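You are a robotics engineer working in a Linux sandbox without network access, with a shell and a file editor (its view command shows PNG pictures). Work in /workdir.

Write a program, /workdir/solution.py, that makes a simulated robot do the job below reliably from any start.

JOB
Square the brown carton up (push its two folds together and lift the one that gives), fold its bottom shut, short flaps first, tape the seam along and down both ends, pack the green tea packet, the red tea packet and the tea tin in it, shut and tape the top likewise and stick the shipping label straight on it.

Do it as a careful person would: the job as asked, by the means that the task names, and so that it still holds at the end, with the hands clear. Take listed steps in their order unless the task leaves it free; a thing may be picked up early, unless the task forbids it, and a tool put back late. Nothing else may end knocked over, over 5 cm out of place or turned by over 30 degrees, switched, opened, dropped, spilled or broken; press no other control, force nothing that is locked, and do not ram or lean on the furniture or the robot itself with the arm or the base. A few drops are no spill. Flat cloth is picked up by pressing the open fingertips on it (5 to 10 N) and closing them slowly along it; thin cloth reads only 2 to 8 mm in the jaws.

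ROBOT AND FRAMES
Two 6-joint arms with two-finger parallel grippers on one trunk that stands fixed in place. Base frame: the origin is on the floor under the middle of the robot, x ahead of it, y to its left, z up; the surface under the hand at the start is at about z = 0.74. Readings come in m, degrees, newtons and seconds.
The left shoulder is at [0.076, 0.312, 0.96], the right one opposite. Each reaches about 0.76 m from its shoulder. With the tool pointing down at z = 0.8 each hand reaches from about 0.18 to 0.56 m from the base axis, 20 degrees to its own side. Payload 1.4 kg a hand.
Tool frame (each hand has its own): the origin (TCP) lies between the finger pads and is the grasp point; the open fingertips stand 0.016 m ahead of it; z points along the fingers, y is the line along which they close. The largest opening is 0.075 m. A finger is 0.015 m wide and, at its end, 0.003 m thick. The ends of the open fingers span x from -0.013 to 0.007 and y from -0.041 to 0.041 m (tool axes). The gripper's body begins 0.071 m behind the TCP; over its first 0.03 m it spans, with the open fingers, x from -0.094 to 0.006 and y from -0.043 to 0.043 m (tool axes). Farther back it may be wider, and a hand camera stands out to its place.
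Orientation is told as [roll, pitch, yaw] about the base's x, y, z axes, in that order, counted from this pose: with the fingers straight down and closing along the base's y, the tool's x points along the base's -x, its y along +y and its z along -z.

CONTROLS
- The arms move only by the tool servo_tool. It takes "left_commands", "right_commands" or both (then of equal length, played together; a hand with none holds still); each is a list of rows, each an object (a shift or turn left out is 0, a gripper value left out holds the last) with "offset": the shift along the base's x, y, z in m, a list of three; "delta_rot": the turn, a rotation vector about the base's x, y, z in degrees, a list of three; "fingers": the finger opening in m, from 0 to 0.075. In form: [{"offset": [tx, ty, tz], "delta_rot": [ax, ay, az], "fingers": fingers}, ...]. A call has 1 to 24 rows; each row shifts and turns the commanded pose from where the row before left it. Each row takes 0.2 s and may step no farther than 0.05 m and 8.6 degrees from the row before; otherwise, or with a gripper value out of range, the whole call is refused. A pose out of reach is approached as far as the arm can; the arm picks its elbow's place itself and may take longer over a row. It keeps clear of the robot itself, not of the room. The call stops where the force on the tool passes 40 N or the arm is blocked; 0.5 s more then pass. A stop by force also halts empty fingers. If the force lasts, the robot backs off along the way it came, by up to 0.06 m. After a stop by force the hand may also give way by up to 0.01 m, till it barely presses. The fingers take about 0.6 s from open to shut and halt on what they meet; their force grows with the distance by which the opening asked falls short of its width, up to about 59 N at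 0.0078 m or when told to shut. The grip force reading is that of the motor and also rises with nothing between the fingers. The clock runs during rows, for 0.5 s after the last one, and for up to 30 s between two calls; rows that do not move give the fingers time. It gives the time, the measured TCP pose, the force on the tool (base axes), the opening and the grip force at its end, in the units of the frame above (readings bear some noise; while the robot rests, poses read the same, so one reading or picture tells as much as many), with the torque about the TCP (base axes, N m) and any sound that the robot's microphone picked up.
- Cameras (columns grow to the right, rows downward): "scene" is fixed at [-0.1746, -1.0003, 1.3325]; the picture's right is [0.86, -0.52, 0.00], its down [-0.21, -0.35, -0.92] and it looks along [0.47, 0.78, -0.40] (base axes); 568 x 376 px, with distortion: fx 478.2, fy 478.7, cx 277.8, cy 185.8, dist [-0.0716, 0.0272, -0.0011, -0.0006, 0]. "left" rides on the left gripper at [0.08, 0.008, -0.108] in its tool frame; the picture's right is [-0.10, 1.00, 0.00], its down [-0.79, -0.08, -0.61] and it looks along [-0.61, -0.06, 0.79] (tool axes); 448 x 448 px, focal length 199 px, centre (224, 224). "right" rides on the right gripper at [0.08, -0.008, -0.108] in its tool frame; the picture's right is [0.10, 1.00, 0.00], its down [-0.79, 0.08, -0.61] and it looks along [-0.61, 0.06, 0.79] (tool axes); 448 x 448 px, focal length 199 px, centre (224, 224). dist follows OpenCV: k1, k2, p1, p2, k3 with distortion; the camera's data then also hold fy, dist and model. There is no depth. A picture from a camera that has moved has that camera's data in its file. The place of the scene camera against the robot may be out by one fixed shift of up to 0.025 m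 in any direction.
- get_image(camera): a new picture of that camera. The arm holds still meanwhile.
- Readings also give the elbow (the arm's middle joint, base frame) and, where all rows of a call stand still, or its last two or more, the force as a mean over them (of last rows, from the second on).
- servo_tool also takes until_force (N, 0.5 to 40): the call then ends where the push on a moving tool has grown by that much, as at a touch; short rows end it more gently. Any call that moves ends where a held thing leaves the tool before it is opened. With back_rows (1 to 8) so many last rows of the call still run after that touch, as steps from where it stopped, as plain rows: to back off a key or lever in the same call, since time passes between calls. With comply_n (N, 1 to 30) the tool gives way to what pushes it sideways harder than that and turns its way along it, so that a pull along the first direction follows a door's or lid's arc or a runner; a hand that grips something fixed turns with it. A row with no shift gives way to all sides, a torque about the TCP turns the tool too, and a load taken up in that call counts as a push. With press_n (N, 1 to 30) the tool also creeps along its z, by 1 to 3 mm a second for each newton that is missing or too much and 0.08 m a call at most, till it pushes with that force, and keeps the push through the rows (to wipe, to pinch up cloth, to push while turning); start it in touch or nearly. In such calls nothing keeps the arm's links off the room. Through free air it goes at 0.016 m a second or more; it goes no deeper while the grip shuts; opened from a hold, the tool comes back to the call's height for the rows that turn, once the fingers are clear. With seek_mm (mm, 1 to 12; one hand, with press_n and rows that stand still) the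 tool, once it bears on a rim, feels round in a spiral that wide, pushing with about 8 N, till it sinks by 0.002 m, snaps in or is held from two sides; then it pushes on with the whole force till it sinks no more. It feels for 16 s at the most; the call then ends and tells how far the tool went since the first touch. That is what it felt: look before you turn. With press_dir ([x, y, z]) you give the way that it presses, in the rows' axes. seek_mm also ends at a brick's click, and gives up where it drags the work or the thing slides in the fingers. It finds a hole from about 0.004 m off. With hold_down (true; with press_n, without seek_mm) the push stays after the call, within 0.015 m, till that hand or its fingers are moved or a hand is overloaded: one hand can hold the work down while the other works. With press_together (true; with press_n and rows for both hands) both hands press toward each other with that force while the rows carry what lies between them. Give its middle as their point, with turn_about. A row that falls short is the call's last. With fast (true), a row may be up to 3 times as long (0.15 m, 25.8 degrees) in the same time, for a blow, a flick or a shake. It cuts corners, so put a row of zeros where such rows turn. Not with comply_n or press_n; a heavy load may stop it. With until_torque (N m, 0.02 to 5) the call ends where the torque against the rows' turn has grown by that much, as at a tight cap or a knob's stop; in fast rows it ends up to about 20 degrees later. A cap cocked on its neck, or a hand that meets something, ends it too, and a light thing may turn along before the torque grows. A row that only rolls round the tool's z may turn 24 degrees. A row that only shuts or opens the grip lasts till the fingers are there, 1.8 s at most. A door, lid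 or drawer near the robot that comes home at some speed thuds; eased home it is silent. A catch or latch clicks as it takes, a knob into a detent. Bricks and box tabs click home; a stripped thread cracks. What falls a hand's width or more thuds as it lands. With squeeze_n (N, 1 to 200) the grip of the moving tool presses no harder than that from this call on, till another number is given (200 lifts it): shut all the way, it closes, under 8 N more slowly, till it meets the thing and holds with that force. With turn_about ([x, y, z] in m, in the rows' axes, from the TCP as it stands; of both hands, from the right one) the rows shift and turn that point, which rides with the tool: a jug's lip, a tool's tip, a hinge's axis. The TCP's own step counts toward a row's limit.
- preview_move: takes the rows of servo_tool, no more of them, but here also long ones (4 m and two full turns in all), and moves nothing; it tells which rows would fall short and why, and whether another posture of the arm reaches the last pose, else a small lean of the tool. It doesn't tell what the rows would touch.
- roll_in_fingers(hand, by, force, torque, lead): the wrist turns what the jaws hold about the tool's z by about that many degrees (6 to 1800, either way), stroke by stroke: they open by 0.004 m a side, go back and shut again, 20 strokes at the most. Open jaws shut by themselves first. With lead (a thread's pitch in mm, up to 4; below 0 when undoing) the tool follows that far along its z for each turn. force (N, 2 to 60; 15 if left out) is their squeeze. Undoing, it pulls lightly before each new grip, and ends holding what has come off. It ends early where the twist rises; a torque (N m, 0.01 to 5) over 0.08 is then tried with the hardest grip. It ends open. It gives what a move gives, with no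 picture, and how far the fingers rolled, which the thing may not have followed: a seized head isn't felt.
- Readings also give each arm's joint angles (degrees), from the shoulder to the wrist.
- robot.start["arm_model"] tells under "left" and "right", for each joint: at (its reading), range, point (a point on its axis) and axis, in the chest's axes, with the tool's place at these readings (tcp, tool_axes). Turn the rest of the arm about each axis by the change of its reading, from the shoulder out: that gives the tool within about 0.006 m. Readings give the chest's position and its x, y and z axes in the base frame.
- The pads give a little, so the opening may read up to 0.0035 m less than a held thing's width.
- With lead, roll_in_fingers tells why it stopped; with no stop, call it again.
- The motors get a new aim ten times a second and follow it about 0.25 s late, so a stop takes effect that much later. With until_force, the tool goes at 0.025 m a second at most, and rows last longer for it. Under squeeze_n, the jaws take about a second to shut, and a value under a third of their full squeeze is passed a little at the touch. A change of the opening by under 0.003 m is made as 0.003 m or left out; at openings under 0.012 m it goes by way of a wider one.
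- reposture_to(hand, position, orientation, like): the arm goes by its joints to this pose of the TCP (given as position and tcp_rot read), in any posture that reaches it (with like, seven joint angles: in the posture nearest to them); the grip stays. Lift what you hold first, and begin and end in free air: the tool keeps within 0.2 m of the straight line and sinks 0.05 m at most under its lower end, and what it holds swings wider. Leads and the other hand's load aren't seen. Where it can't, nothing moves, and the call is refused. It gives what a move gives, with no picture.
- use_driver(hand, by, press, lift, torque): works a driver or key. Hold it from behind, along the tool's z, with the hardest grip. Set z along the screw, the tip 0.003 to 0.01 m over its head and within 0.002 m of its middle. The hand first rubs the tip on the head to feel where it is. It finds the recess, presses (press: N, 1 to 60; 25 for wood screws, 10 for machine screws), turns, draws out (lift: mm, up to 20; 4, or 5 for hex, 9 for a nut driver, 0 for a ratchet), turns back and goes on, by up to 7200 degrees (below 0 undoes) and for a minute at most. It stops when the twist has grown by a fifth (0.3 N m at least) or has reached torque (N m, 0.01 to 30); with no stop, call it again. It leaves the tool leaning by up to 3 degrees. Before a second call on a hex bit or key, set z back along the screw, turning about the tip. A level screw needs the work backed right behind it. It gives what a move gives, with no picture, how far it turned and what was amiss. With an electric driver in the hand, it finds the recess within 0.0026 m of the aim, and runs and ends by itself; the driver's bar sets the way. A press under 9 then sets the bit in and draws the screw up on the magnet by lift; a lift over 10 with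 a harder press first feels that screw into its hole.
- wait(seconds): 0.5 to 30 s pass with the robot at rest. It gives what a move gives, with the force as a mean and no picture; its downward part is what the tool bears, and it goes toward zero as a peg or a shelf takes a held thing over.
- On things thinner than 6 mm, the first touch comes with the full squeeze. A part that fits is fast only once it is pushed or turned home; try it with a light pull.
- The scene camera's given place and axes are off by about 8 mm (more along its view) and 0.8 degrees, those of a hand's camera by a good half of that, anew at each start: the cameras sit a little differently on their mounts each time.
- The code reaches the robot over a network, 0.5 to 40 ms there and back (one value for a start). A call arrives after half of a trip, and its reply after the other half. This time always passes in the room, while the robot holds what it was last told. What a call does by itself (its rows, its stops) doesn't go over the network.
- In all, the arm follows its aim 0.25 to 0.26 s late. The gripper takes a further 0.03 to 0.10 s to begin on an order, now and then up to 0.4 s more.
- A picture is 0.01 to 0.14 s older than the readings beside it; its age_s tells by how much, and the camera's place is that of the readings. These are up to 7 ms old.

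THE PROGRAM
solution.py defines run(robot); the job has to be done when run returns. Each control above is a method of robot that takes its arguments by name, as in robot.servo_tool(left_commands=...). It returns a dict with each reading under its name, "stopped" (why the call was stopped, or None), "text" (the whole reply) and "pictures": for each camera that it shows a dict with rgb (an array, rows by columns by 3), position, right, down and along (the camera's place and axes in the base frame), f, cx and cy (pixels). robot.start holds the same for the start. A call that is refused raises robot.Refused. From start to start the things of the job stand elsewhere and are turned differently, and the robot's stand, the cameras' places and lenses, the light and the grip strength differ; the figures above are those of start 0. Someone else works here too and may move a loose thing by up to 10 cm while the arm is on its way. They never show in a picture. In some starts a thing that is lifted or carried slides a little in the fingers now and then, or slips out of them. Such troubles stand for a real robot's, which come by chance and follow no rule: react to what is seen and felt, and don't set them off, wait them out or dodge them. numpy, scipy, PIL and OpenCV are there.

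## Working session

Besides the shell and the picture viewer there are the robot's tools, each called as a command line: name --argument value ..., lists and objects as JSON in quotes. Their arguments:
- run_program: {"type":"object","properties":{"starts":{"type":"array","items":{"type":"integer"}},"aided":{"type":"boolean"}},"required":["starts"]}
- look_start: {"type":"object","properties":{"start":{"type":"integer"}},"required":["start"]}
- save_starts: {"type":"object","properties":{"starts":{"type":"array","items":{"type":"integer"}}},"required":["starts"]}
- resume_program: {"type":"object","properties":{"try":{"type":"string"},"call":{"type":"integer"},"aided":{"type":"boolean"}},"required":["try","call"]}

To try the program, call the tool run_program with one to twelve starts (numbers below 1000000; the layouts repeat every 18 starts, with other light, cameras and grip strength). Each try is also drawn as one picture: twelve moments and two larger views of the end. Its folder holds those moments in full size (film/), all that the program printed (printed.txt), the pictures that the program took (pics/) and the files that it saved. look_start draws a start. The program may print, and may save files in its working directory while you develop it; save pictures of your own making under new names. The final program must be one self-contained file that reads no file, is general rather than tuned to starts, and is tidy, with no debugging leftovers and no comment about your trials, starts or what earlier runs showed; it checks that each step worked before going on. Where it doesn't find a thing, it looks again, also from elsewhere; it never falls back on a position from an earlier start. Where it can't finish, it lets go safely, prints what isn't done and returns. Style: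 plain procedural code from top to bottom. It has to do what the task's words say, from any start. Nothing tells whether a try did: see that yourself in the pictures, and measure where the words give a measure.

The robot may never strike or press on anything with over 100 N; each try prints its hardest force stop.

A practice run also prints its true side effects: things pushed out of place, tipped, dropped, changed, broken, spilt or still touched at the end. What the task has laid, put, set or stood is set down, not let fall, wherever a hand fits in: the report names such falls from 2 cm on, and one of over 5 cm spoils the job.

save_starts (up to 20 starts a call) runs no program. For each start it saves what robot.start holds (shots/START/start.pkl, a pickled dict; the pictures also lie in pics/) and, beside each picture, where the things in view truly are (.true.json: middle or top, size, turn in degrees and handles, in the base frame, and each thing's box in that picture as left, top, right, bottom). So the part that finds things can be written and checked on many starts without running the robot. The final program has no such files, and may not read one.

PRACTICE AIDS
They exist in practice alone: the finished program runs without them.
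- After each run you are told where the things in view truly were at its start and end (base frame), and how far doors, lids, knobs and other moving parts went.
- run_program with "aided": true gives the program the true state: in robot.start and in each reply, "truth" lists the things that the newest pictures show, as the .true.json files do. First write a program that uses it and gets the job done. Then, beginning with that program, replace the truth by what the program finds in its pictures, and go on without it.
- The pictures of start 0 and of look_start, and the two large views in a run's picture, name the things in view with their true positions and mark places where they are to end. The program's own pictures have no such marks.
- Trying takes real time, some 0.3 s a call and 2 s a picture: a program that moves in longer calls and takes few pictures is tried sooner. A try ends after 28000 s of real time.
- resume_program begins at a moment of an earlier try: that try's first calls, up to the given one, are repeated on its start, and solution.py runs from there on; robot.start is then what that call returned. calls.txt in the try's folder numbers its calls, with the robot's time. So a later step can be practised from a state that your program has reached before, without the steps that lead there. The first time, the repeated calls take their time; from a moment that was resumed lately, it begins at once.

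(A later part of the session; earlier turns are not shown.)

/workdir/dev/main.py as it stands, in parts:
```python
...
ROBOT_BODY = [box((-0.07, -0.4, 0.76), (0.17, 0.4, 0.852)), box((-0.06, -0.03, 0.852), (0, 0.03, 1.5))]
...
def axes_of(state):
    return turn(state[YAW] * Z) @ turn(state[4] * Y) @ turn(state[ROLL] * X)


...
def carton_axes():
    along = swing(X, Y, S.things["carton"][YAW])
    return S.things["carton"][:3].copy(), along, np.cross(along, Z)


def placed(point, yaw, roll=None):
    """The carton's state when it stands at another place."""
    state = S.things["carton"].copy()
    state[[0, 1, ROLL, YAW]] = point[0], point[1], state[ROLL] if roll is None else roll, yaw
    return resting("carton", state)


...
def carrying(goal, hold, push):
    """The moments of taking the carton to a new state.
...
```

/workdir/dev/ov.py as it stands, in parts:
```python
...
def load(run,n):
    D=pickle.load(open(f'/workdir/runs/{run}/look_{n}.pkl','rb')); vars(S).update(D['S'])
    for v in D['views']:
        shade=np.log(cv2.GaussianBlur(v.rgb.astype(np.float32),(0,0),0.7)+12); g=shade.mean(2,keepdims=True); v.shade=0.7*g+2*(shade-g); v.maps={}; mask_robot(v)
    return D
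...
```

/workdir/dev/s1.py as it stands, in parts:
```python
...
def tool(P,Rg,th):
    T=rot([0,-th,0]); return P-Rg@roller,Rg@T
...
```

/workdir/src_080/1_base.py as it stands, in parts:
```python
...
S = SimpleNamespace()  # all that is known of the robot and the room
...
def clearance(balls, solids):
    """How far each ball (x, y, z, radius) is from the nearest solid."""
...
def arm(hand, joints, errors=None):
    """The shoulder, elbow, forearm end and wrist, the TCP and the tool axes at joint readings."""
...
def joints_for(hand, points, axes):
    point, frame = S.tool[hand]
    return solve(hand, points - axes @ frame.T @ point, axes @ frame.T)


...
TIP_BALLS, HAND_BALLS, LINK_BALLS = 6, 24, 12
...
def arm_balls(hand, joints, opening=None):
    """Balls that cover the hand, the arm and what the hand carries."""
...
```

```bash
cd /workdir && sed -n 190,240p src/1_base.py; grep "meet the robot" runs/07[89]_*/notes.txt runs/081_*/notes.txt | grep -v start140 | cut -c1-150; ls runs/081_start140/pics | grep -E "^4[2-3].*png" | tr '\n' ' '; cat > /tmp/a.py <<'E'
import sys; sys.path.insert(0,'/workdir/dev')
from ov import *
D=load('081_start140',401)
print('joints',S.joints['left'].round(1), 'tool',S.tool['left'][1].round(2))
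st=S.things['carton']; across=carton_axes()[2]
hold=(-0.05*across-0.011*Z)@axes_of(st)
ms=carrying(placed(S.packing_spot,100,270),hold,5)
for m in ms[:6]+ms[-3:]:
    j,sp=joints_for('left',*m['left'][:2]); b=arm_balls('left',j,0); c=clearance(b,ROBOT_BODY[:1]); k=c[:-LINK_BALLS].argmin()
    print(j.round(0),round(sp),'plinth',k,(b[k]*1000).round(),round(c[k]*1000),'links',(c[-LINK_BALLS:]*1000).round(), 'wrist',(arm('left',j)[0][-1]*1000).round(),(arm('left',j)[0][-2]*1000).round())
E
python /tmp/a.py
```

```text
TIP_BALLS, HAND_BALLS, LINK_BALLS = 6, 24, 12


def hand_balls(opening):
    finger = [(-0.002, 0.002, 0.010, 0.006), (-0.006, 0.003, -0.003, 0.010), (-0.013, 0.005, -0.022, 0.014),
              (-0.004, 0.009, -0.052, 0.015), (-0.035, 0.009, -0.055, 0.015)]
    balls = [(x, side * (opening / 2 + y), z, radius) for x, y, z, radius in finger for side in (-1, 1)]
    balls += [(x, y, -0.087, 0.02) for x in (-0.075, -0.044, -0.013) for y in (-0.025, 0.025)]
    balls += [(-0.044, 0, z, 0.035) for z in (-0.12, -0.155, -0.19)]
    balls += [(0.015, 0, -0.115, 0.012), (0.05, 0, -0.115, 0.012), (0.086, -0.009, -0.115, 0.019), (0.086, 0.009, -0.115, 0.019)]
    return np.array(balls)


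def arm_balls(hand, joints, opening=None):
    """Balls that cover the hand, the arm and what the hand carries."""
    points, tcp, axes = arm(hand, joints)
    local = np.vstack([hand_balls(S.opening[hand] if opening is None else opening), [0, 0, 0, 0.035], S.load[hand]])
    centres = [tcp[..., None, :] + local[:, :3] @ np.swapaxes(axes, -1, -2)]
    centres[0][..., HAND_BALLS - 1, :] = points[-1] - 0.066 * swing(axes[..., 0], -axes[..., 1], joints[..., 5:])
    radii = list(local[:, 3])
    points.insert(2, points[1] + FOREARM_OFFSET * swing(Z, swing(X, Y, joints[..., :1]), joints[..., 1:2] + joints[..., 2:3] - 90))
    for start, end, count, radius in zip(points, points[1:], (4, 1, 5, 2), (0.045, 0.045, 0.04, 0.04)):
        share = np.linspace(0, 1, count + 1)[1:, None]
        centres.append(start[..., None, :] + share * (end - start)[..., None, :])
        radii += [radius] * count
    centres = np.concatenate(centres, -2)
    return np.concatenate([centres, np.broadcast_to(radii, centres.shape[:-1])[..., None]], -1)


def arms_gap(first, second):
    """The gap between two arms' balls. The robot keeps a gripper's body and its load farther off the other arm."""
    gap = ball_gap(first, second)
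    for balls, links in ((first, second[..., -LINK_BALLS:, :]), (second, first[..., -LINK_BALLS:, :])):
        body, load = balls[..., 14:16, :], balls[..., HAND_BALLS:-LINK_BALLS, :]
        gap = np.min([gap, ball_gap(body, links) - 0.075, ball_gap(body, links[..., 3:4, :]) - 0.11, ball_gap(load, links) - 0.045], 0)
    return gap


runs/078_start0/notes.txt:[86 169s]   SHORT right hand : row 7 (row 7: the arm would meet the robot's body; short by 0.006 m and 1.0 degrees)
runs/078_start7/notes.txt:[57 125s]   SHORT right hand : row 4 (row 4: the arm would meet the robot's body; short by 0.005 m and 1.0 degrees)
runs/078_start7/notes.txt:[64 133s]   SHORT right hand : row 5 (row 5: the arm would meet the robot's body; short by 0.007 m and 2.0 degrees)
runs/078_start7/notes.txt:[72 143s]   SHORT right hand : row 5 (row 5: the arm would meet the robot's body; short by 0.004 m and 1.0 degrees)
runs/078_start7/notes.txt:[77 150s]   SHORT right hand : row 7 (row 7: the arm would meet the robot's body; short by 0.005 m and 1.0 degrees)
runs/078_start7/notes.txt:[78 151s]   SHORT right hand : row 5 (row 5: the arm would meet the robot's body; short by 0.007 m and 2.0 degrees)
runs/078_start7/notes.txt:[85 160s]   SHORT right hand : row 6 (row 6: the arm would meet the robot's body; short by 0.005 m and 1.0 degrees)
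runs/078_start7/notes.txt:[86 162s]   SHORT right hand : row 6 (row 6: the arm would meet the robot's body; short by 0.007 m and 2.0 degrees)
runs/078_start7/notes.txt:[93 170s]   SHORT right hand : row 7 (row 7: the arm would meet the robot's body; short by 0.005 m and 1.0 degrees)
runs/078_start7/notes.txt:[94 172s]   SHORT right hand : row 6 (row 6: the arm would meet the robot's body; short by 0.003 m and 1.0 degrees)
runs/081_start133/notes.txt:[764 1206s]   SHORT left hand : row 3 (row 3: the arm would meet the robot's body; short by 0.005 m and 0.0 degrees)
runs/081_start133/notes.txt:[771 1218s]   SHORT left hand : row 20 (row 20: the arm would meet the robot's body; short by 0.004 m and 0.0 degrees)
runs/081_start133/notes.txt:[772 1219s]   SHORT left hand : row 1 (row 1: the arm would meet the robot's body; short by 0.013 m and 3.0 degrees)
runs/081_start133/notes.txt:[773 1220s]   SHORT left hand : row 1 (row 1: the arm would meet the robot's body; short by 0.024 m and 6.0 degrees)
runs/081_start133/notes.txt:[774 1221s]   SHORT left hand : row 1 (row 1: the arm would meet the robot's body; short by 0.017 m and 4.0 degrees)
runs/081_start133/notes.txt:[775 1222s]   SHORT left hand : row 1 (row 1: the arm would meet the robot's body; short by 0.018 m and 4.0 degrees)
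runs/081_start133/notes.txt:[776 1222s]   SHORT left hand : row 1 (row 1: the arm would meet the robot's body; short by 0.017 m and 4.0 degrees)
420_left.png 421_right.png 424_scene.png 425_left.png 426_right.png 431_scene.png 432_left.png 433_right.png joints [-79.9  25.7 110.6 -17.2 164.  -53.6] tool [[ 0.88  0.08  0.47]
 [-0.12  0.99  0.04]
 [-0.46 -0.09  0.88]]
[-80.  26. 111. -17. 164. -54.] 14 plinth 22 [ 169. -145.  889.   19.] 18 links [123. 182. 241. 300. 341. 310. 275. 239. 203. 167. 148. 128.] wrist [ 139. -106. 1020.] [ 127.  -44. 1059.]
[-80.  54. 107. -72. 167. -19.] 11 plinth 21 [ 197. -182.  772.   19.] 8 links [102. 139. 177. 215. 234. 193. 146. 100.  53.   7.   5.   4.] wrist [ 148. -138.  896.] [134. -65. 899.]
[-79.  56. 102. -69. 166. -19.] 12 plinth 17 [ 169. -154.  896.   35.] 9 links [100. 135. 171. 207. 230. 189. 143.  98.  52.   7.   5.   4.] wrist [ 158. -153.  896.] [143. -81. 899.]
[-79.  56. 102. -69. 166. -19.] 12 plinth 17 [ 169. -154.  896.   35.] 9 links [100. 135. 171. 207. 230. 189. 143.  98.  52.   7.   5.   4.] wrist [ 158. -153.  896.] [143. -81. 899.]
[-77.  53. 106. -70. 160. -18.] 18 plinth 18 [ 147. -136.  909.   35.] 22 links [103. 142. 181. 220. 242. 202. 156. 110.  64.  19.  18.  16.] wrist [ 170. -139.  908.] [153. -67. 911.]
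[-75.  49. 109. -70. 154. -18.] 18 plinth 18 [ 161. -121.  921.   35.] 34 links [106. 148. 190. 233. 255. 214. 168. 122.  77.  31.  30.  31.] wrist [ 184. -125.  921.] [164. -54. 923.]
[-59.  34. 109. -29. 117. -48.] 59 plinth 21 [ 252. -140.  867.   19.] 65 links [118. 172. 226. 280. 316. 283. 245. 209. 175. 145. 139. 136.] wrist [287. -70. 983.] [ 253.  -14. 1017.]
[-58.  30. 116. -32. 116. -48.] 56 plinth 21 [ 248. -115.  867.   19.] 61 links [120. 177. 233. 290. 324. 288. 249. 211. 175. 142. 136. 133.] wrist [283. -45. 983.] [ 248.   10. 1017.]
[-60.  21. 127. -51. 124. -28.] 37 plinth 21 [255. -84. 892.  19.] 75 links [125. 187. 248. 309. 341. 305. 263. 222. 181. 143. 141. 142.] wrist [ 248.  -21. 1016.] [ 212.   42. 1030.]
```

```bash
cd /workdir && python - <<'E'
import cv2,glob,numpy as np
fs=['runs/081_start140/pics/431_scene.png','runs/081_start140/pics/432_left.png','runs/081_start140/pics/433_right.png']+sorted(glob.glob('runs/081_start140/film/*.png'))[-2:]
ims=[cv2.resize(cv2.imread(f),(600,400)) for f in fs]; ims.append(ims[0]*0)
cv2.imwrite('pics/a.png',np.vstack([np.hstack(ims[i:i+2]) for i in (0,2,4)]))
E
awk -F'[][ ]' '$2>=758 && $2<=777' runs/081_start133/log.txt | grep -v " pic " | cut -c1-130
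```

```text
[758 1190s] nd_again/glance/face/travel/follow r e=[ 0 -4  4]/1 F=[ 0 -1  1] g0 (372 -245 792) r-0 p0 y100.4 w87.6 [90 90 nan 90|0
[759 1192s] ambda>/pack/find_again/glance/wait (372 -245 792) r-0 p0 y100.4 w87.6 [90 90 nan 90|0 1 -2 -1]
[761 1192s] ##   anywhere tea tin 0.34 1.4 (181 -234 740) r0 p0 y0.0 cpu2
[761 1192s] ##   anywhere tipped tea tin 0.49 2.2 (146 -263 740) r0 p0 y35.7 cpu3
[761 1192s] ##   FOUND tipped tea tin (146 -263 740) r0 p0 y35.7 TRUE (379 217 773) y124.0 t89
[761 1192s] ##   adapt 495.3 cpu0
[762 1204s] ick_up/take/approach/travel/follow l e=[91 39 43]/15 F=[-5  5 -1] g70 (348 -250 792) r-0 p-0 y111.1 w87.6 [90 90 90 na
[763 1205s] ick_up/take/approach/travel/follow l e=[10 -4 12]/2 F=[ 6  1 13] g70 (285 -317 792) r-0 p0 y120.8 w87.6 [90 90 90 90|0
[764 1206s] ##   SHORT left hand : row 3 (row 3: the arm would meet the robot's body; short by 0.005 m and 0.0 degrees)
[764 1206s] ick_up/take/approach/travel/follow l e=[ 8 -5 10]/2 F=[ 7  6 20] g70 (285 -317 792) r-0 p0 y120.7 w87.6 [90 90 90 90|0
[765 1207s] ch/pick_up/take/approach/look/wait (285 -317 792) r-0 p0 y120.6 w87.6 [90 90 90 90|0 -4 2 -1]
[767 1207s] ##   look tipped tea tin inf sl 0.00 (139 -240 740) r0 p0 y25.8 TRUE (379 217 773) y124.0 t89 cpu1
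[768 1212s] ach/look/glance/face/travel/follow r e=[-1 -3  3]/1 F=[0 0 2] g0 (284 -317 792) r-0 p0 y120.6 w87.7 [90 90 90 nan|1 -4
[769 1213s] _up/take/approach/look/glance/wait (285 -317 792) r-0 p0 y120.6 w87.7 [90 90 90 nan|1 -4 2 -1]
[770 1213s] ##   look tipped tea tin 2.0 slr 0.33 (144 -301 740) r0 p0 y38.3 TRUE (379 217 773) y124.0 t89 cpu0
[770 1213s] ##   adapt 478.4 cpu0
[771 1218s] ##   SHORT left hand : row 20 (row 20: the arm would meet the robot's body; short by 0.004 m and 0.0 degrees)
[771 1218s] ick_up/take/approach/travel/follow l e=[ 32 -12   6]/7 F=[15 10 15] g70 (279 -313 792) r-0 p0 y120.1 w87.7 [90 90 90 9
[772 1219s] ##   SHORT left hand : row 1 (row 1: the arm would meet the robot's body; short by 0.013 m and 3.0 degrees)
[772 1219s] ick_up/take/approach/travel/follow l e=[ 35 -13   3]/8 F=[18  6 16] g70 (279 -313 792) r-0 p0 y119.8 w87.7 [90 90 90 9
[773 1220s] ##   SHORT left hand : row 1 (row 1: the arm would meet the robot's body; short by 0.024 m and 6.0 degrees)
[773 1220s] ick_up/take/approach/travel/follow l e=[ 35 -13   3]/8 F=[18  7 15] g70 (279 -313 792) r-0 p0 y119.8 w87.7 [90 90 90 9
[774 1221s] ##   SHORT left hand : row 1 (row 1: the arm would meet the robot's body; short by 0.017 m and 4.0 degrees)
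[774 1221s] ick_up/take/approach/travel/follow l e=[ 35 -13   3]/8 F=[18  6 15] g70 (279 -313 792) r-0 p0 y119.8 w87.7 [90 90 90 9
[775 1222s] ##   SHORT left hand : row 1 (row 1: the arm would meet the robot's body; short by 0.018 m and 4.0 degrees)
[775 1222s] ick_up/take/approach/travel/follow l e=[ 35 -13   3]/8 F=[17  7 14] g70 (279 -313 792) r-0 p0 y119.9 w87.7 [90 90 90 9
[776 1222s] ##   SHORT left hand : row 1 (row 1: the arm would meet the robot's body; short by 0.017 m and 4.0 degrees)
[776 1222s] ick_up/take/approach/travel/follow l e=[ 35 -13   3]/8 F=[17  6 15] g70 (279 -313 792) r-0 p0 y119.9 w87.7 [90 90 90 9
[776 1222s] ## PRINT Could not pack the tea tin: the arm was stopped: a row fell short.
[777 1224s] ##   SHORT right hand : row 5 (row 5: joint 4 at its end (1 is at the shoulder); short by 0.006 m and 0.0 degrees)
[777 1224s] back_off l e=[-6 28 23]/6 F=[ 2 -3 -1] g70 r e=[ 16 -14  36]/2 F=[-1  2 -1] g0 (287 -292 792) r0 p0 y129.4 w87.7 [90 9
```

View /workdir/pics/a.png

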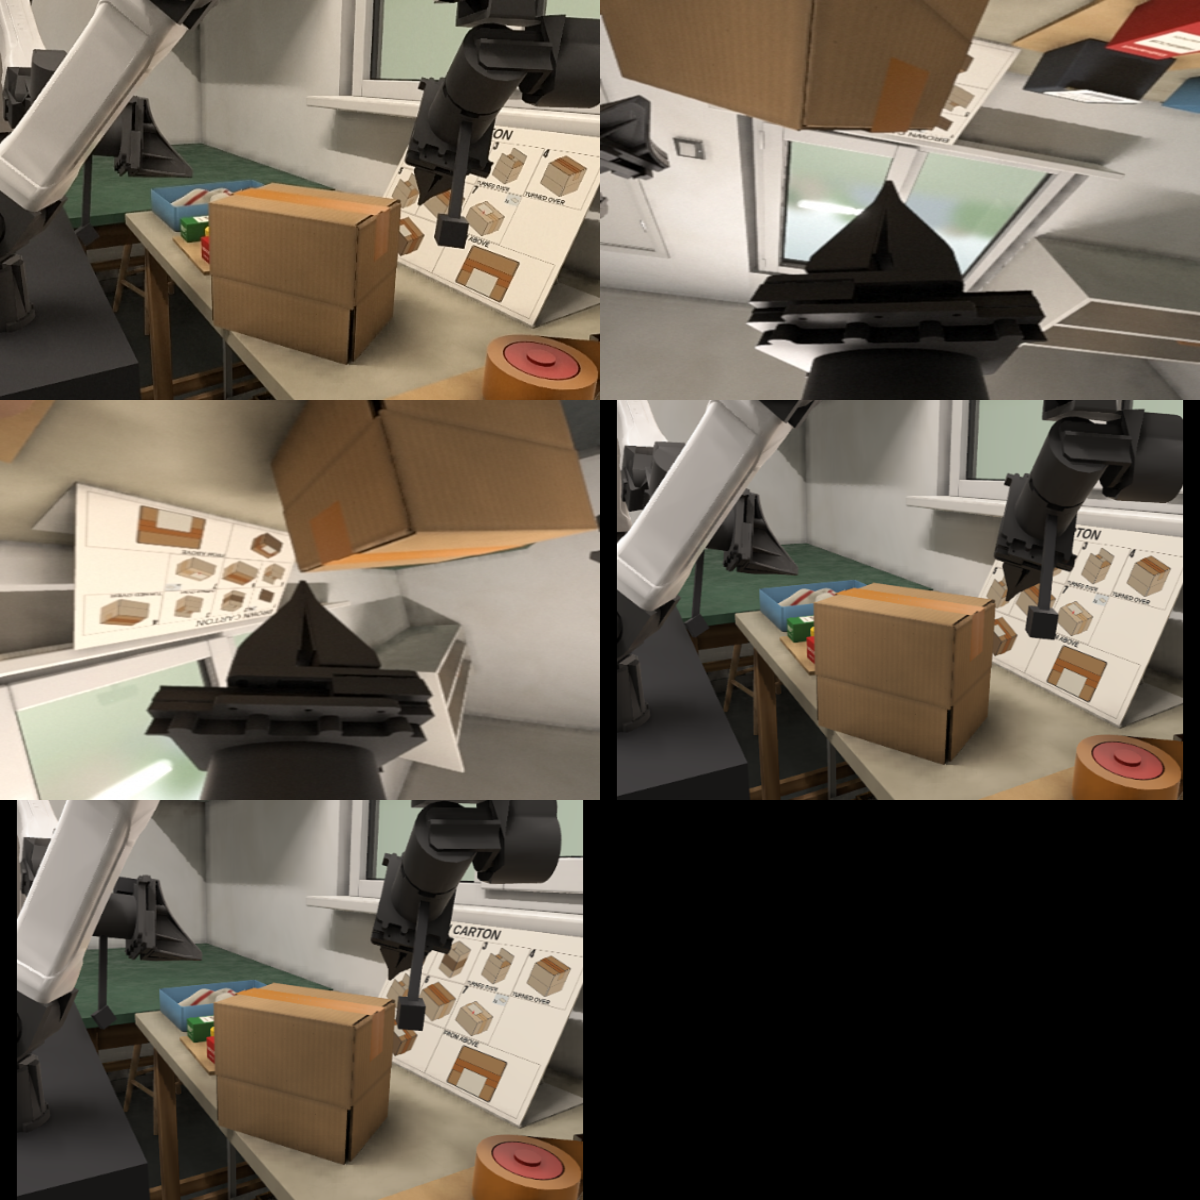

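```bash
cd /workdir && sed -n '/^def rolling/,$p' src/8a_tape.py; awk '/step 6/,0' runs/081_start112/notes.txt | cut -c1-200
```

```text
def rolling(place, height, tilt, push=0, press=0):
    """The gun's roller is in the seam's plane, so far along and above the carton's middle."""
    centre, along, across = carton_axes()
    axes = np.array([swing(-along, -Z, tilt), swing(Z, -along, tilt), -across]).T
    return Aim(centre + place * along + height * Z, axes, push * along - press * Z)


def straddling(rise, press=0):
    """Each finger of the open left hand holds a long flap down."""
    centre, along, _ = carton_axes()
    return Aim(centre + 0.065 * along + (0.054 + rise) * Z, pointing(45, heading(-along), 0), -press * Z, OPEN)


def pinning(rise, press=0):
    """The shut left fingertips hold the carton down beside the tape's way."""
    centre, along, across = carton_axes()
    return Aim(centre + 0.06 * along + 0.056 * across + (0.054 + rise) * Z, pointing(58, heading(along) + 131, -125), -press * Z, 0)


# The roller's way: place, height, the gun's tilt, the push along the carton and the push down.
UP_THE_END = [(-0.12, 0, 85, 2), (-0.12, 0, 85, 5), (-0.12, 0.02, 85, 5.5), (-0.12, 0.04, 85, 4.5)]
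FIRST_HALF = [(-0.12, 0.054, 82, 2), (-0.118, 0.064, 85), (-0.105, 0.064, 82, 0, 3)] + [(place, 0.064, 75, 0, 7) for place in (-0.08, -0.05, -0.02)]
SECOND_HALF = [(0.01, 0.064, 65, 0, 7), (0.04, 0.064, 55, 0, 7), (0.07, 0.064, 45, 0, 7), (0.095, 0.064, 40, 0, 7),
               (0.106, 0.064, 37, 0, 3), (0.117, 0.06, 35)]
OVER_THE_EDGE = (0.122, 0.045, 35)
DOWN_THE_END = [(0.118, 0.042, 35, -2.5), (0.118, 0.033, 34, -4.5), (0.118, 0.02, 32, -4.5), (0.118, 0.01, 31, -4.5)]
CUTTING = [(0.118, 0.003, tilt, -4) for tilt in (31, 39, 47, 54, 59)]
AWAY = [(0.14, 0.003, 59), (0.175, 0.025, 58), (0.18, 0.06, 58), (0.18, 0.11, 58)]


def roll_tape(way, bearing):
    """Leads the roller through these stages. Gives what was heard meanwhile."""
    S.heard = ""
    for stage in way:
        move(dict(right=rolling(*stage)), step=0.007)
        trim(["right"], 0.7, bearing)
    return S.heard


def feel_end_wall(leeway):
    """Notes the carton where the roller feels its end. Tells whether that is about where it was expected."""
    along = carton_axes()[1]
    off = (where("right")[0] - S.aim["right"].point) @ along
    S.things["carton"][:3] += along * (off - np.clip(off, -leeway, leeway))
    return abs(off) < leeway + 0.003


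def roll_over_edge():
    """Leads the roller on till it sinks beyond the carton's far edge."""
    for _ in range(8):
        move(dict(right=rolling(*OVER_THE_EDGE)), step=0.007)
        if where("right")[0][2] < S.aim["right"].point[2] + 0.006:
            return
        S.things["carton"][:3] += 0.006 * carton_axes()[1]
    raise Trouble("the roller does not find the carton's far end")


def tape_seam():
    """Holds the long flaps down and runs the tape up one end, along the seam and down the other end."""
    def first_plan():
        shut = with_flaps(upper_flaps(), 90)
        return ([dict(right=rolling(-0.2, 0.12, 60), left=straddling(0.1))]
                + [dict(right=rolling(*stage), left=straddling(0), carton=shut) for stage in (UP_THE_END[0], FIRST_HALF[-1])])

    approach(first_plan, {"right": [], "left": [5 * X, 12 * Y, 8 * Z]})
    along = carton_axes()[1]
    move(dict(left=straddling(0.05)))
    settle("left")
    for rise, press in ((0.02, 4), (0, 8), (0, 11 if S.things["carton"][ROLL] == 180 else 15)):
        move(dict(left=straddling(rise, press)), step=0.01)
        trim(["left"], 0.7, Z)
    S.things["carton"][upper_flaps()] = 90

    move(dict(right=rolling(-0.2, 0.05, 80)), dict(right=rolling(-0.15, 0, 85)), step=0.015)
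    settle("right")
    near_end = roll_tape(UP_THE_END, along)
    feel_end_wall(0.008)
    seam = roll_tape(FIRST_HALF[:1], along) + roll_tape(FIRST_HALF[1:], Z)
    if "rip" not in near_end + seam:
        raise Trouble("the tape did not take")

    move(dict(left=straddling(0.02)), dict(left=shifted("left", 0.02 * along + 0.06 * Z, opening=0)), step=0.012)
    way = (SECOND_HALF + DOWN_THE_END + CUTTING)[::2] + AWAY
    turn_hands([dict(left=pinning(0.05))] + [dict(left=pinning(0), right=rolling(*stage)) for stage in way], {"left": ANY_WAY, "right": []})
    travel(dict(left=pinning(0.05)))
    move(dict(left=pinning(0.02)))
    settle("left")
    move(dict(left=pinning(0.003)), dict(left=pinning(0.002, 13 if S.things["carton"][ROLL] == 180 else 8)), step=0.01)
    seam += roll_tape(SECOND_HALF, Z)
    roll_over_edge()
    far_end = roll_tape(DOWN_THE_END[:1], along)
    for _ in range(4):
        far_end += roll_tape(DOWN_THE_END[1:2], along)
        if feel_end_wall(0.004):
            break
    far_end += roll_tape(DOWN_THE_END[2:], along)
    for stage in CUTTING:
        if "snap" not in far_end:
            far_end += roll_tape([stage], along)
    move(*[dict(right=rolling(*stage)) for stage in AWAY], step=0.008)
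    if "snap" not in far_end + S.heard:
        raise Trouble("the tape was not cut")
    S.taped = "rip" in near_end and "snap" not in near_end + seam
    move(dict(left=shifted("left", 0.008 * Z)), step=0.012)
    withdraw(["left"], 0.06)
    park("left")
    if not S.taped:
        raise Trouble("the tape does not run in one piece from the near end")


def taped_share(points, aside):
    """The share of the points that differ in colour from the card beside them, in the picture that shows it best."""
    shares = []
    for view in S.views:
        depth = cv2.cvtColor(cv2.blur(view.rgb.astype(np.float32), (3, 3)), cv2.COLOR_RGB2HSV)[..., 1]
        for shift in (aside, -aside):
            sight = in_sight(view, points, all_solids()) & in_sight(view, points + shift, all_solids())
            contrast = np.abs(pixel(depth, project(view, points)) - pixel(depth, project(view, points + shift)))
            if sight.sum() > 4:
                shares.append(np.mean(contrast[sight] > 0.08))
    return max(shares, default=1)


def check_seam():
    """Looks whether the tape lies on both long flaps and down the far end."""
    centre, along, across = carton_axes()
    face("right", centre + 0.04 * Z, 0.3)
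    face("left", centre + 0.07 * along + 0.04 * Z, 0.3, slant=along + Z)
    look("carton")
    centre, along, across = carton_axes()
    steps = np.linspace(-1, 1, 9)[:, None]
    stretches = [centre + 0.09 * steps * along + side * 0.007 * across + 0.055 * Z for side in (-1, 1)]
    stretches.append(centre + 0.11 * along + (0.03 + 0.01 * steps) * Z)
    if min(taped_share(points, 0.05 * across) for points in stretches) < 0.5:
        raise Trouble("a stretch of the seam or its end is bare")


def seal():
    if S.attempt:
        look("carton", flaps=upper_flaps()[:2])
    if not S.taped:
        if "right" not in S.carried:
            bring(S.taping_spot, TAPING_YAW)
            fetch_gun()
        tape_seam()
    if "tape gun" in S.taken_from:
        if "right" not in S.carried:
            fetch_gun()
        set_down("right", S.taken_from["tape gun"])
    S.taped = False
    check_seam()


[253 457s] === step 6 tape the bottom
[257 458s]   look carton 0.8 slr 0.56 (472 -296 865) r180 p0 y89.7 w90.9 [51 51 88 88|0 0 0 0] TRUE (466 -296 866) r180 p0 y89.6 w90.4 [53 53 88 88|2 nan nan 0] cpu1
[257 458s]   adapt 29.0 cpu3
[263 470s]   look carton 0.9 slr 0.57 (472 -296 865) r180 p0 y90.1 w90.4 [51 51 88 88|0 0 0 0] TRUE (466 -296 866) r180 p-0 y89.5 w90.4 [53 53 88 88|2 nan -0 0] cpu1
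[279 486s]   look carton 0.6 slr 0.56 (480 -301 865) r180 p0 y123.2 w91.1 [51 51 88 88|0 0 0 0] TRUE (474 -301 866) r180 p-0 y122.9 w90.0 [53 52 87 87|1 nan -0 0] cpu1
[282 488s]   look tape gun 2.3 sl 0.59 (739 -739 777) r0 p0 y8.0 TRUE ? cpu0
[282 488s]   adapt 110.9 cpu0
[287 493s]   look tape gun 1.1 slr 0.38 (738 -738 776) r0 p0 y7.1 TRUE (584 -704 777) y1.0 t0 h[ 491. -722.  777.] cpu1
[299 509s]   let go at (666 -685 776) r0 p0 y7.1
[304 511s]   look tape gun 0.9 slr 0.39 (669 -650 775) r0 p0 y20.3 TRUE (507 -646 777) y15.0 t0 h[ 421. -687.  777.] cpu1
[309 517s]   look tape gun 0.8 slr 0.47 (665 -657 776) r0 p0 y16.4 TRUE (507 -646 777) y15.0 t0 h[ 421. -687.  777.] cpu1
[321 532s]   let go at (616 -622 776) r0 p0 y16.4
[326 534s]   look tape gun 0.8 slr 0.32 (616 -605 774) r0 p0 y18.9 TRUE (459 -604 776) y17.0 t11 h[ 374. -647.  784.] cpu1
[332 545s]   look tape gun 0.7 slr 0.37 (616 -610 774) r0 p0 y17.8 TRUE (459 -604 776) y17.0 t11 h[ 374. -647.  784.] cpu1
[349 571s]   look carton 0.9 slr 0.63 (479 -301 865) r180 p0 y122.9 w90.9 [51 51 88 88|0 0 0 0] TRUE (474 -301 866) r180 p-0 y122.9 w90.0 [53 52 87 87|1 nan -0 0] cpu1
[349 571s]   grip tape gun [191.  34.  63.] (560 -466 952) r83 p65 y-64.9 TRUE (553 -452 1102) y-60.0 t89 h[ 525. -406. 1181.]
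[363 587s]   HEARD rip
[368 592s]   HEARD snap, rip
[369 594s]   HEARD rip
[370 596s]   HEARD rip
[376 611s]   HEARD rip
[377 613s]   HEARD rip
[378 614s]   HEARD rip
[379 616s]   HEARD rip
[384 621s]   HEARD rip
[387 623s]   HEARD rip
[388 624s]   HEARD rip
[392 628s]   HEARD snap
[397 642s] PRINT Could not tape the bottom: the tape does not run in one piece from the near end.
[400 643s]   look carton 1.2 sr 0.61 (491 -307 865) r180 p0 y127.8 w91.0 [93 84 90 90|0 0 0 0] TRUE (489 -305 866) r180 p-0 y128.0 w89.9 [90 90 90 90|nan nan 1 nan] cpu1
[400 643s]   grip tape gun [183.  36.  70.] (390 -158 975) r93 p58 y-53.9 TRUE (362 -131 1122) y-56.0 t90 h[ 326.  -77. 1192.]
[407 656s]   look carton 0.8 slr 0.58 (492 -307 865) r180 p0 y128.6 w90.6 [93 84 90 90|0 0 0 0] TRUE (489 -306 866) r180 p-0 y128.0 w89.9 [90 90 90 nan|-0 nan 1 0] cpu1
[407 656s]   grip tape gun [189.  34.  69.] (602 -462 974) r87 p63 y-57.6 TRUE (587 -446 1124) y-56.0 t89 h[ 555. -400. 1201.]
[414 664s] PRINT Could not tape the bottom: the right hand cannot reach.
[420 668s]   look carton 0.9 slr 0.61 (493 -307 865) r180 p0 y128.4 w90.0 [93 93 90 90|0 0 0 0] TRUE (489 -306 866) r180 p0 y128.1 w89.9 [90 90 90 nan|-0 nan 1 0] cpu1
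[420 668s]   grip tape gun [189.  35.  65.] (598 -463 974) r84 p64 y-60.4 TRUE (587 -446 1124) y-56.0 t89 h[ 555. -400. 1201.]
[426 674s]   look carton 0.8 slr 0.59 (493 -308 865) r180 p0 y128.5 w89.8 [93 93 90 90|0 0 0 0] TRUE (489 -306 866) r180 p0 y128.1 w89.9 [90 90 90 nan|-0 nan 1 0] cpu1
[426 674s]   grip tape gun [190.  36.  65.] (613 -460 977) r89 p61 y-52.0 TRUE (592 -442 1126) y-48.0 t91 h[ 553. -398. 1201.]
[433 682s] PRINT Could not tape the bottom: the right hand cannot reach.
[435 684s] FAILED
[436 684s] end (489 -306 866) r180 p0 y128.0 w89.9 [90 90 90 nan|-0 nan 1 0]
```

```bash
cd /workdir && awk -F'[][ ]' '$2>=332 && $2<=372' runs/081_start112/log.txt | grep -v " pic " | sed -E 's/ w[0-9.]+ \[[^]]*\]//; s/ h\[.*//' | cut -c1-190; echo; awk '/step 6/,0' runs/081_start130/notes.txt | sed -E 's/ h\[.*//; s/ w[0-9.]+ \[[^]]*\]//g' | cut -c1-150 | head -32
```

```text
[332 545s] ##   look tape gun 0.7 slr 0.37 (616 -610 774) r0 p0 y17.8 TRUE (459 -604 776) y17.0 t11
[333 547s] seal/fetch_gun/take/move r e=[-1 -1 -2]/1 F=[0 0 1] g56 (474 -301 866) r180 p0 y122.9
[334 548s] seal/fetch_gun/take/settle/move r e=[ 1 -4  0]/1 F=[-1  1  1] g56 (474 -301 866) r180 p-0 y122.9
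[335 549s] seal/fetch_gun/take/settle/move r e=[ 0  0 -4]/0 F=[ 1 -1 -2] g56 (474 -301 866) r180 p0 y122.9
[336 549s] seal/fetch_gun/take/settle/move r e=[ 0 -1  1]/1 F=[-2  4 -1] g56 (474 -301 866) r180 p0 y122.9
[337 550s] seal/fetch_gun/take/creep/move r e=[0 1 3]/1 F=[-1  0  2] g56 (474 -301 866) r180 p0 y122.9
[338 551s] seal/fetch_gun/take/creep/move r e=[0 2 3]/1 F=[-1  0  2] g56 (474 -301 866) r180 p0 y122.9
[339 552s] seal/fetch_gun/take/creep/move r e=[ 0 -2  4]/0 F=[-3  3  4] g56 (474 -301 866) r180 p0 y122.9
[340 554s] seal/fetch_gun/take/hold/grip r e=[ 2 -3  5]/1 F=[ 0 -2  4] g22 (474 -301 866) r180 p0 y122.9
[341 555s] seal/fetch_gun/take/hold/grip r e=[ 2 -3  5]/1 F=[ 0 -2  3] g22 (474 -301 866) r180 p0 y122.9
[342 557s] seal/fetch_gun/move r e=[ -5  -2 -14]/2 F=[ 0 -1 -6] g22 (474 -301 866) r180 p-0 y122.9 (456 -602 862) y17.0 t3
[343 560s] l/tape_seam/approach/travel/follow l e=[-1  1  0]/0 F=[0 1 0] g75 (474 -301 866) r180 p-0 y122.9 (455 -601 862) y17.0 t3
[344 566s] l/tape_seam/approach/travel/follow r e=[-127  -42  -70]/96 F=[ 2 -2 -5] g22 (474 -301 866) r180 p-0 y122.9 (408 -628 993) y82.0 t72
[345 570s] l/tape_seam/approach/travel/follow r e=[-23  13 -24]/6 F=[ 5 -3 -1] g22 (474 -301 866) r180 p-0 y122.9 (553 -452 1102) y-60.0 t89
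[346 571s] seal/tape_seam/approach/look/wait (474 -301 866) r180 p-0 y122.9 (553 -452 1102) y-60.0 t89
[349 571s] ##   look carton 0.9 slr 0.63 (479 -301 865) r180 p0 y122.9 TRUE (474 -301 866) r180 p-0 y122.9 w90.0 [53 52 87 87|1 nan -0 0] cpu1
[349 571s] ##   grip tape gun [191.  34.  63.] (560 -466 952) r83 p65 y-64.9 TRUE (553 -452 1102) y-60.0 t89
[350 574s] seal/tape_seam/move l e=[-4  4 -8]/2 F=[ 4 -6  0] g75 (475 -301 866) r180 p0 y122.7 (553 -452 1102) y-60.0 t89
[351 574s] seal/tape_seam/settle/move l e=[ 1 -2  3]/1 F=[-2  2 -1] g75 (475 -301 866) r180 p0 y122.7 (553 -452 1102) y-60.0 t89
[352 575s] seal/tape_seam/settle/move l e=[ 1 -2  2]/1 F=[ 2 -2 -3] g75 (475 -301 866) r180 p0 y122.7 (553 -452 1102) y-60.0 t89
[353 576s] seal/tape_seam/settle/move l e=[ 1 -1  1]/1 F=[ 5 -8  0] g75 (475 -301 866) r180 p0 y122.7 (553 -452 1102) y-60.0 t89
[354 577s] seal/tape_seam/move l e=[ 0 -2  4]/1 F=[ 1 -2  5] g75 (475 -301 866) r180 p0 y122.9 (552 -452 1103) y-60.0 t89
[355 578s] seal/tape_seam/move l e=[ 4 -5  8]/2 F=[-1  1 10] g75 (475 -301 866) r180 p0 y122.8 (552 -452 1103) y-60.0 t89
[356 578s] seal/tape_seam/move l e=[ 1 -1  3]/0 F=[-1  3 10] g75 (475 -301 866) r180 p0 y122.8 (552 -452 1103) y-60.0 t89
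[357 581s] seal/tape_seam/move r e=[-22   8 -14]/5 F=[ 6 -4 -2] g22 (475 -301 866) r180 p0 y122.8 (563 -460 995) y-94.0 t90
[358 582s] seal/tape_seam/settle/move r e=[-6  3 -4]/2 F=[ 0 -1 -7] g22 (475 -301 866) r180 p0 y122.8 (570 -461 1007) y-30.0 t91
[359 583s] seal/tape_seam/settle/move r e=[1 0 2]/0 F=[ 6 -4 -1] g22 (475 -301 866) r180 p0 y122.8 (574 -462 1014) y-30.0 t92
[360 583s] seal/tape_seam/settle/move r e=[ 1 -1  0]/0 F=[ 5 -3 -2] g22 (475 -301 866) r180 p0 y122.8 (574 -462 1013) y-31.0 t92
[361 585s] seal/tape_seam/roll_tape/move r e=[2 5 2]/1 F=[ 6 -5 -1] g22 (473 -299 868) r179 p2 y122.7 (560 -434 1015) y-21.0 t93
[362 586s] seal/tape_seam/roll_tape/move r e=[-2 12  1]/2 F=[ 5 -6 -4] g22 (468 -296 871) r179 p4 y122.7 (557 -431 1014) y-19.0 t93
[363 587s] ##   HEARD rip
[363 587s] seal/tape_seam/roll_tape/move r e=[-8 13  0]/1 F=[ 2 -3 -6] g22 (466 -295 872) r178 p5 y122.5 (553 -429 1033) y-30.0 t92
[364 588s] seal/tape_seam/roll_tape/move r e=[-11  12   0]/1 F=[-1  0 -7] g22 (465 -294 872) r178 p5 y122.3 (549 -427 1053) y-37.0 t92
[365 589s] seal/tape_seam/roll_tape/move r e=[-5  0 -2]/2 F=[ 6 -5 -2] g22 (468 -297 870) r179 p3 y122.4 (543 -419 1069) y-48.0 t91
[366 590s] seal/tape_seam/roll_tape/move r e=[ 3 -7  2]/3 F=[-5  4 -8] g22 (475 -301 866) r180 p0 y122.6 (552 -428 1081) y-40.0 t92
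[367 591s] seal/tape_seam/roll_tape/move r e=[-3 -2 -2]/1 F=[ 3 -3  1] g22 (475 -301 866) r180 p0 y122.6 (540 -411 1078) y-46.0 t91
[368 592s] ##   HEARD snap, rip
[368 592s] seal/tape_seam/roll_tape/move r e=[-3  6 -4]/1 F=[ 3 -1  3] g22 (475 -301 866) r180 p0 y122.6 (517 -371 1080) y-48.0 t92
[369 594s] ##   HEARD rip
[369 594s] seal/tape_seam/roll_tape/move r e=[ 1 -3 -4]/0 F=[ 4 -2  3] g22 (475 -301 866) r180 p0 y122.6 (503 -350 1080) y-50.0 t92
[370 596s] ##   HEARD rip
[370 596s] seal/tape_seam/roll_tape/move r e=[ 0 -1 -4]/0 F=[ 3 -1  4] g22 (475 -301 866) r180 p0 y122.6 (486 -322 1080) y-50.0 t92
[371 598s] seal/tape_seam/move l e=[-3  4  1]/2 F=[ 0 -1 -2] g0 (475 -301 866) r180 p0 y122.6 (486 -322 1080) y-50.0 t92
[372 606s] seal/tape_seam/travel/follow l e=[-4 -2 -2]/3 F=[-7  5  0] g0 (475 -301 866) r180 p0 y122.6 (485 -322 1080) y-50.0 t92

[302 524s] === step 6 tape the bottom
[306 524s]   look carton 0.7 slr 0.55 (486 -294 865) r180 p0 y93.5 TRUE (481 -294 866) r180 p0 y93.5 cpu1
[306 524s]   adapt 16.3 cpu3
[312 536s]   look carton 0.6 slr 0.53 (486 -294 865) r180 p0 y93.7 TRUE (481 -294 866) r180 p-0 y93.5 cpu1
[328 551s]   look carton 0.7 slr 0.48 (480 -298 865) r180 p0 y123.4 TRUE (474 -297 866) r180 p-0 y122.6 cpu1
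[330 553s]   look tape gun 2.8 s 0.64 (729 -753 778) r0 p0 y1.2 TRUE ? cpu0
[330 553s]   adapt 10.1 cpu0
[334 558s]   look tape gun 1.6 sr 0.53 (739 -751 777) r0 p0 y1.7 TRUE (584 -704 777) y1.0 t0
[346 574s]   let go at (670 -687 777) r0 p0 y6.7
[350 576s]   look tape gun 0.8 sr 0.43 (675 -677 776) r0 p0 y8.0 TRUE (513 -647 777) y6.0 t0
[354 581s]   look tape gun 1.0 sr 0.58 (669 -681 777) r0 p0 y7.1 TRUE (513 -647 777) y6.0 t0
[364 594s]   let go at (623 -612 777) r0 p0 y22.1
[368 597s]   look tape gun 1.1 sr 0.30 (624 -597 773) r0 p0 y23.3 TRUE (461 -607 777) y24.0 t10
[373 608s]   look tape gun 0.8 sr 0.37 (620 -593 770) r0 p0 y25.4 TRUE (461 -607 777) y24.0 t10
[389 634s]   look carton 0.8 slr 0.57 (478 -297 865) r180 p0 y122.6 TRUE (474 -297 866) r180 p-0 y122.6 cpu1
[389 634s]   grip tape gun [193.  34.  56.] (552 -467 956) r78 p65 y-69.5 TRUE (551 -451 1106) y-65.0 t87
[402 649s]   HEARD rip
[407 655s]   HEARD snap, rip
[408 656s]   HEARD rip
[409 658s]   HEARD rip
[417 675s]   HEARD rip
[418 676s]   HEARD rip
[419 678s]   HEARD rip
[420 679s]   HEARD rip
[425 684s]   HEARD rip
[427 686s]   HEARD rip
[430 688s]   HEARD rip
[433 691s]   HEARD snap
[438 705s] PRINT Could not tape the bottom: the tape does not run in one piece from the near end.
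[441 706s]   look carton 1.1 sr 0.55 (500 -305 865) r180 p0 y132.5 TRUE (499 -303 866) r180 p-0 y133.1 cpu1
[441 706s]   grip tape gun [189.  37.  56.] (394 -170 975) r88 p57 y-58.4 TRUE (374 -138 1123) y-57.0 t90
[448 720s]   look carton 0.7 slr 0.47 (502 -304 865) r180 p0 y132.4 TRUE (499 -303 866) r180 p-0 y133.1 cpu1
```

```bash
cd /workdir; ls; wc -l src/*.py; cmp solution.py dev/main_080.py && echo same; ls runs | tail -30
```

```text
dev
pics
runs
shots
solution.py
src
src_080
start0
   227 src/1_base.py
   115 src/2_things.py
   319 src/3_vision.py
   357 src/4_motion.py
   233 src/5_survey.py
   198 src/6_square.py
   224 src/7_fold.py
   263 src/8a_tape.py
   245 src/8b_pack.py
    40 src/9_run.py
  2221 total
same
079_start94
079_start95
079_start96
079_start97
079_start98
079_start99
080_start108
080_start109
080_start110
080_start112
080_start114
080_start117
080_start119
080_start120
080_start122
080_start123
080_start124
080_start125
081_start112
081_start126
081_start127
081_start129
081_start130
081_start131
081_start132
081_start133
081_start134
081_start136
081_start139
081_start140
```

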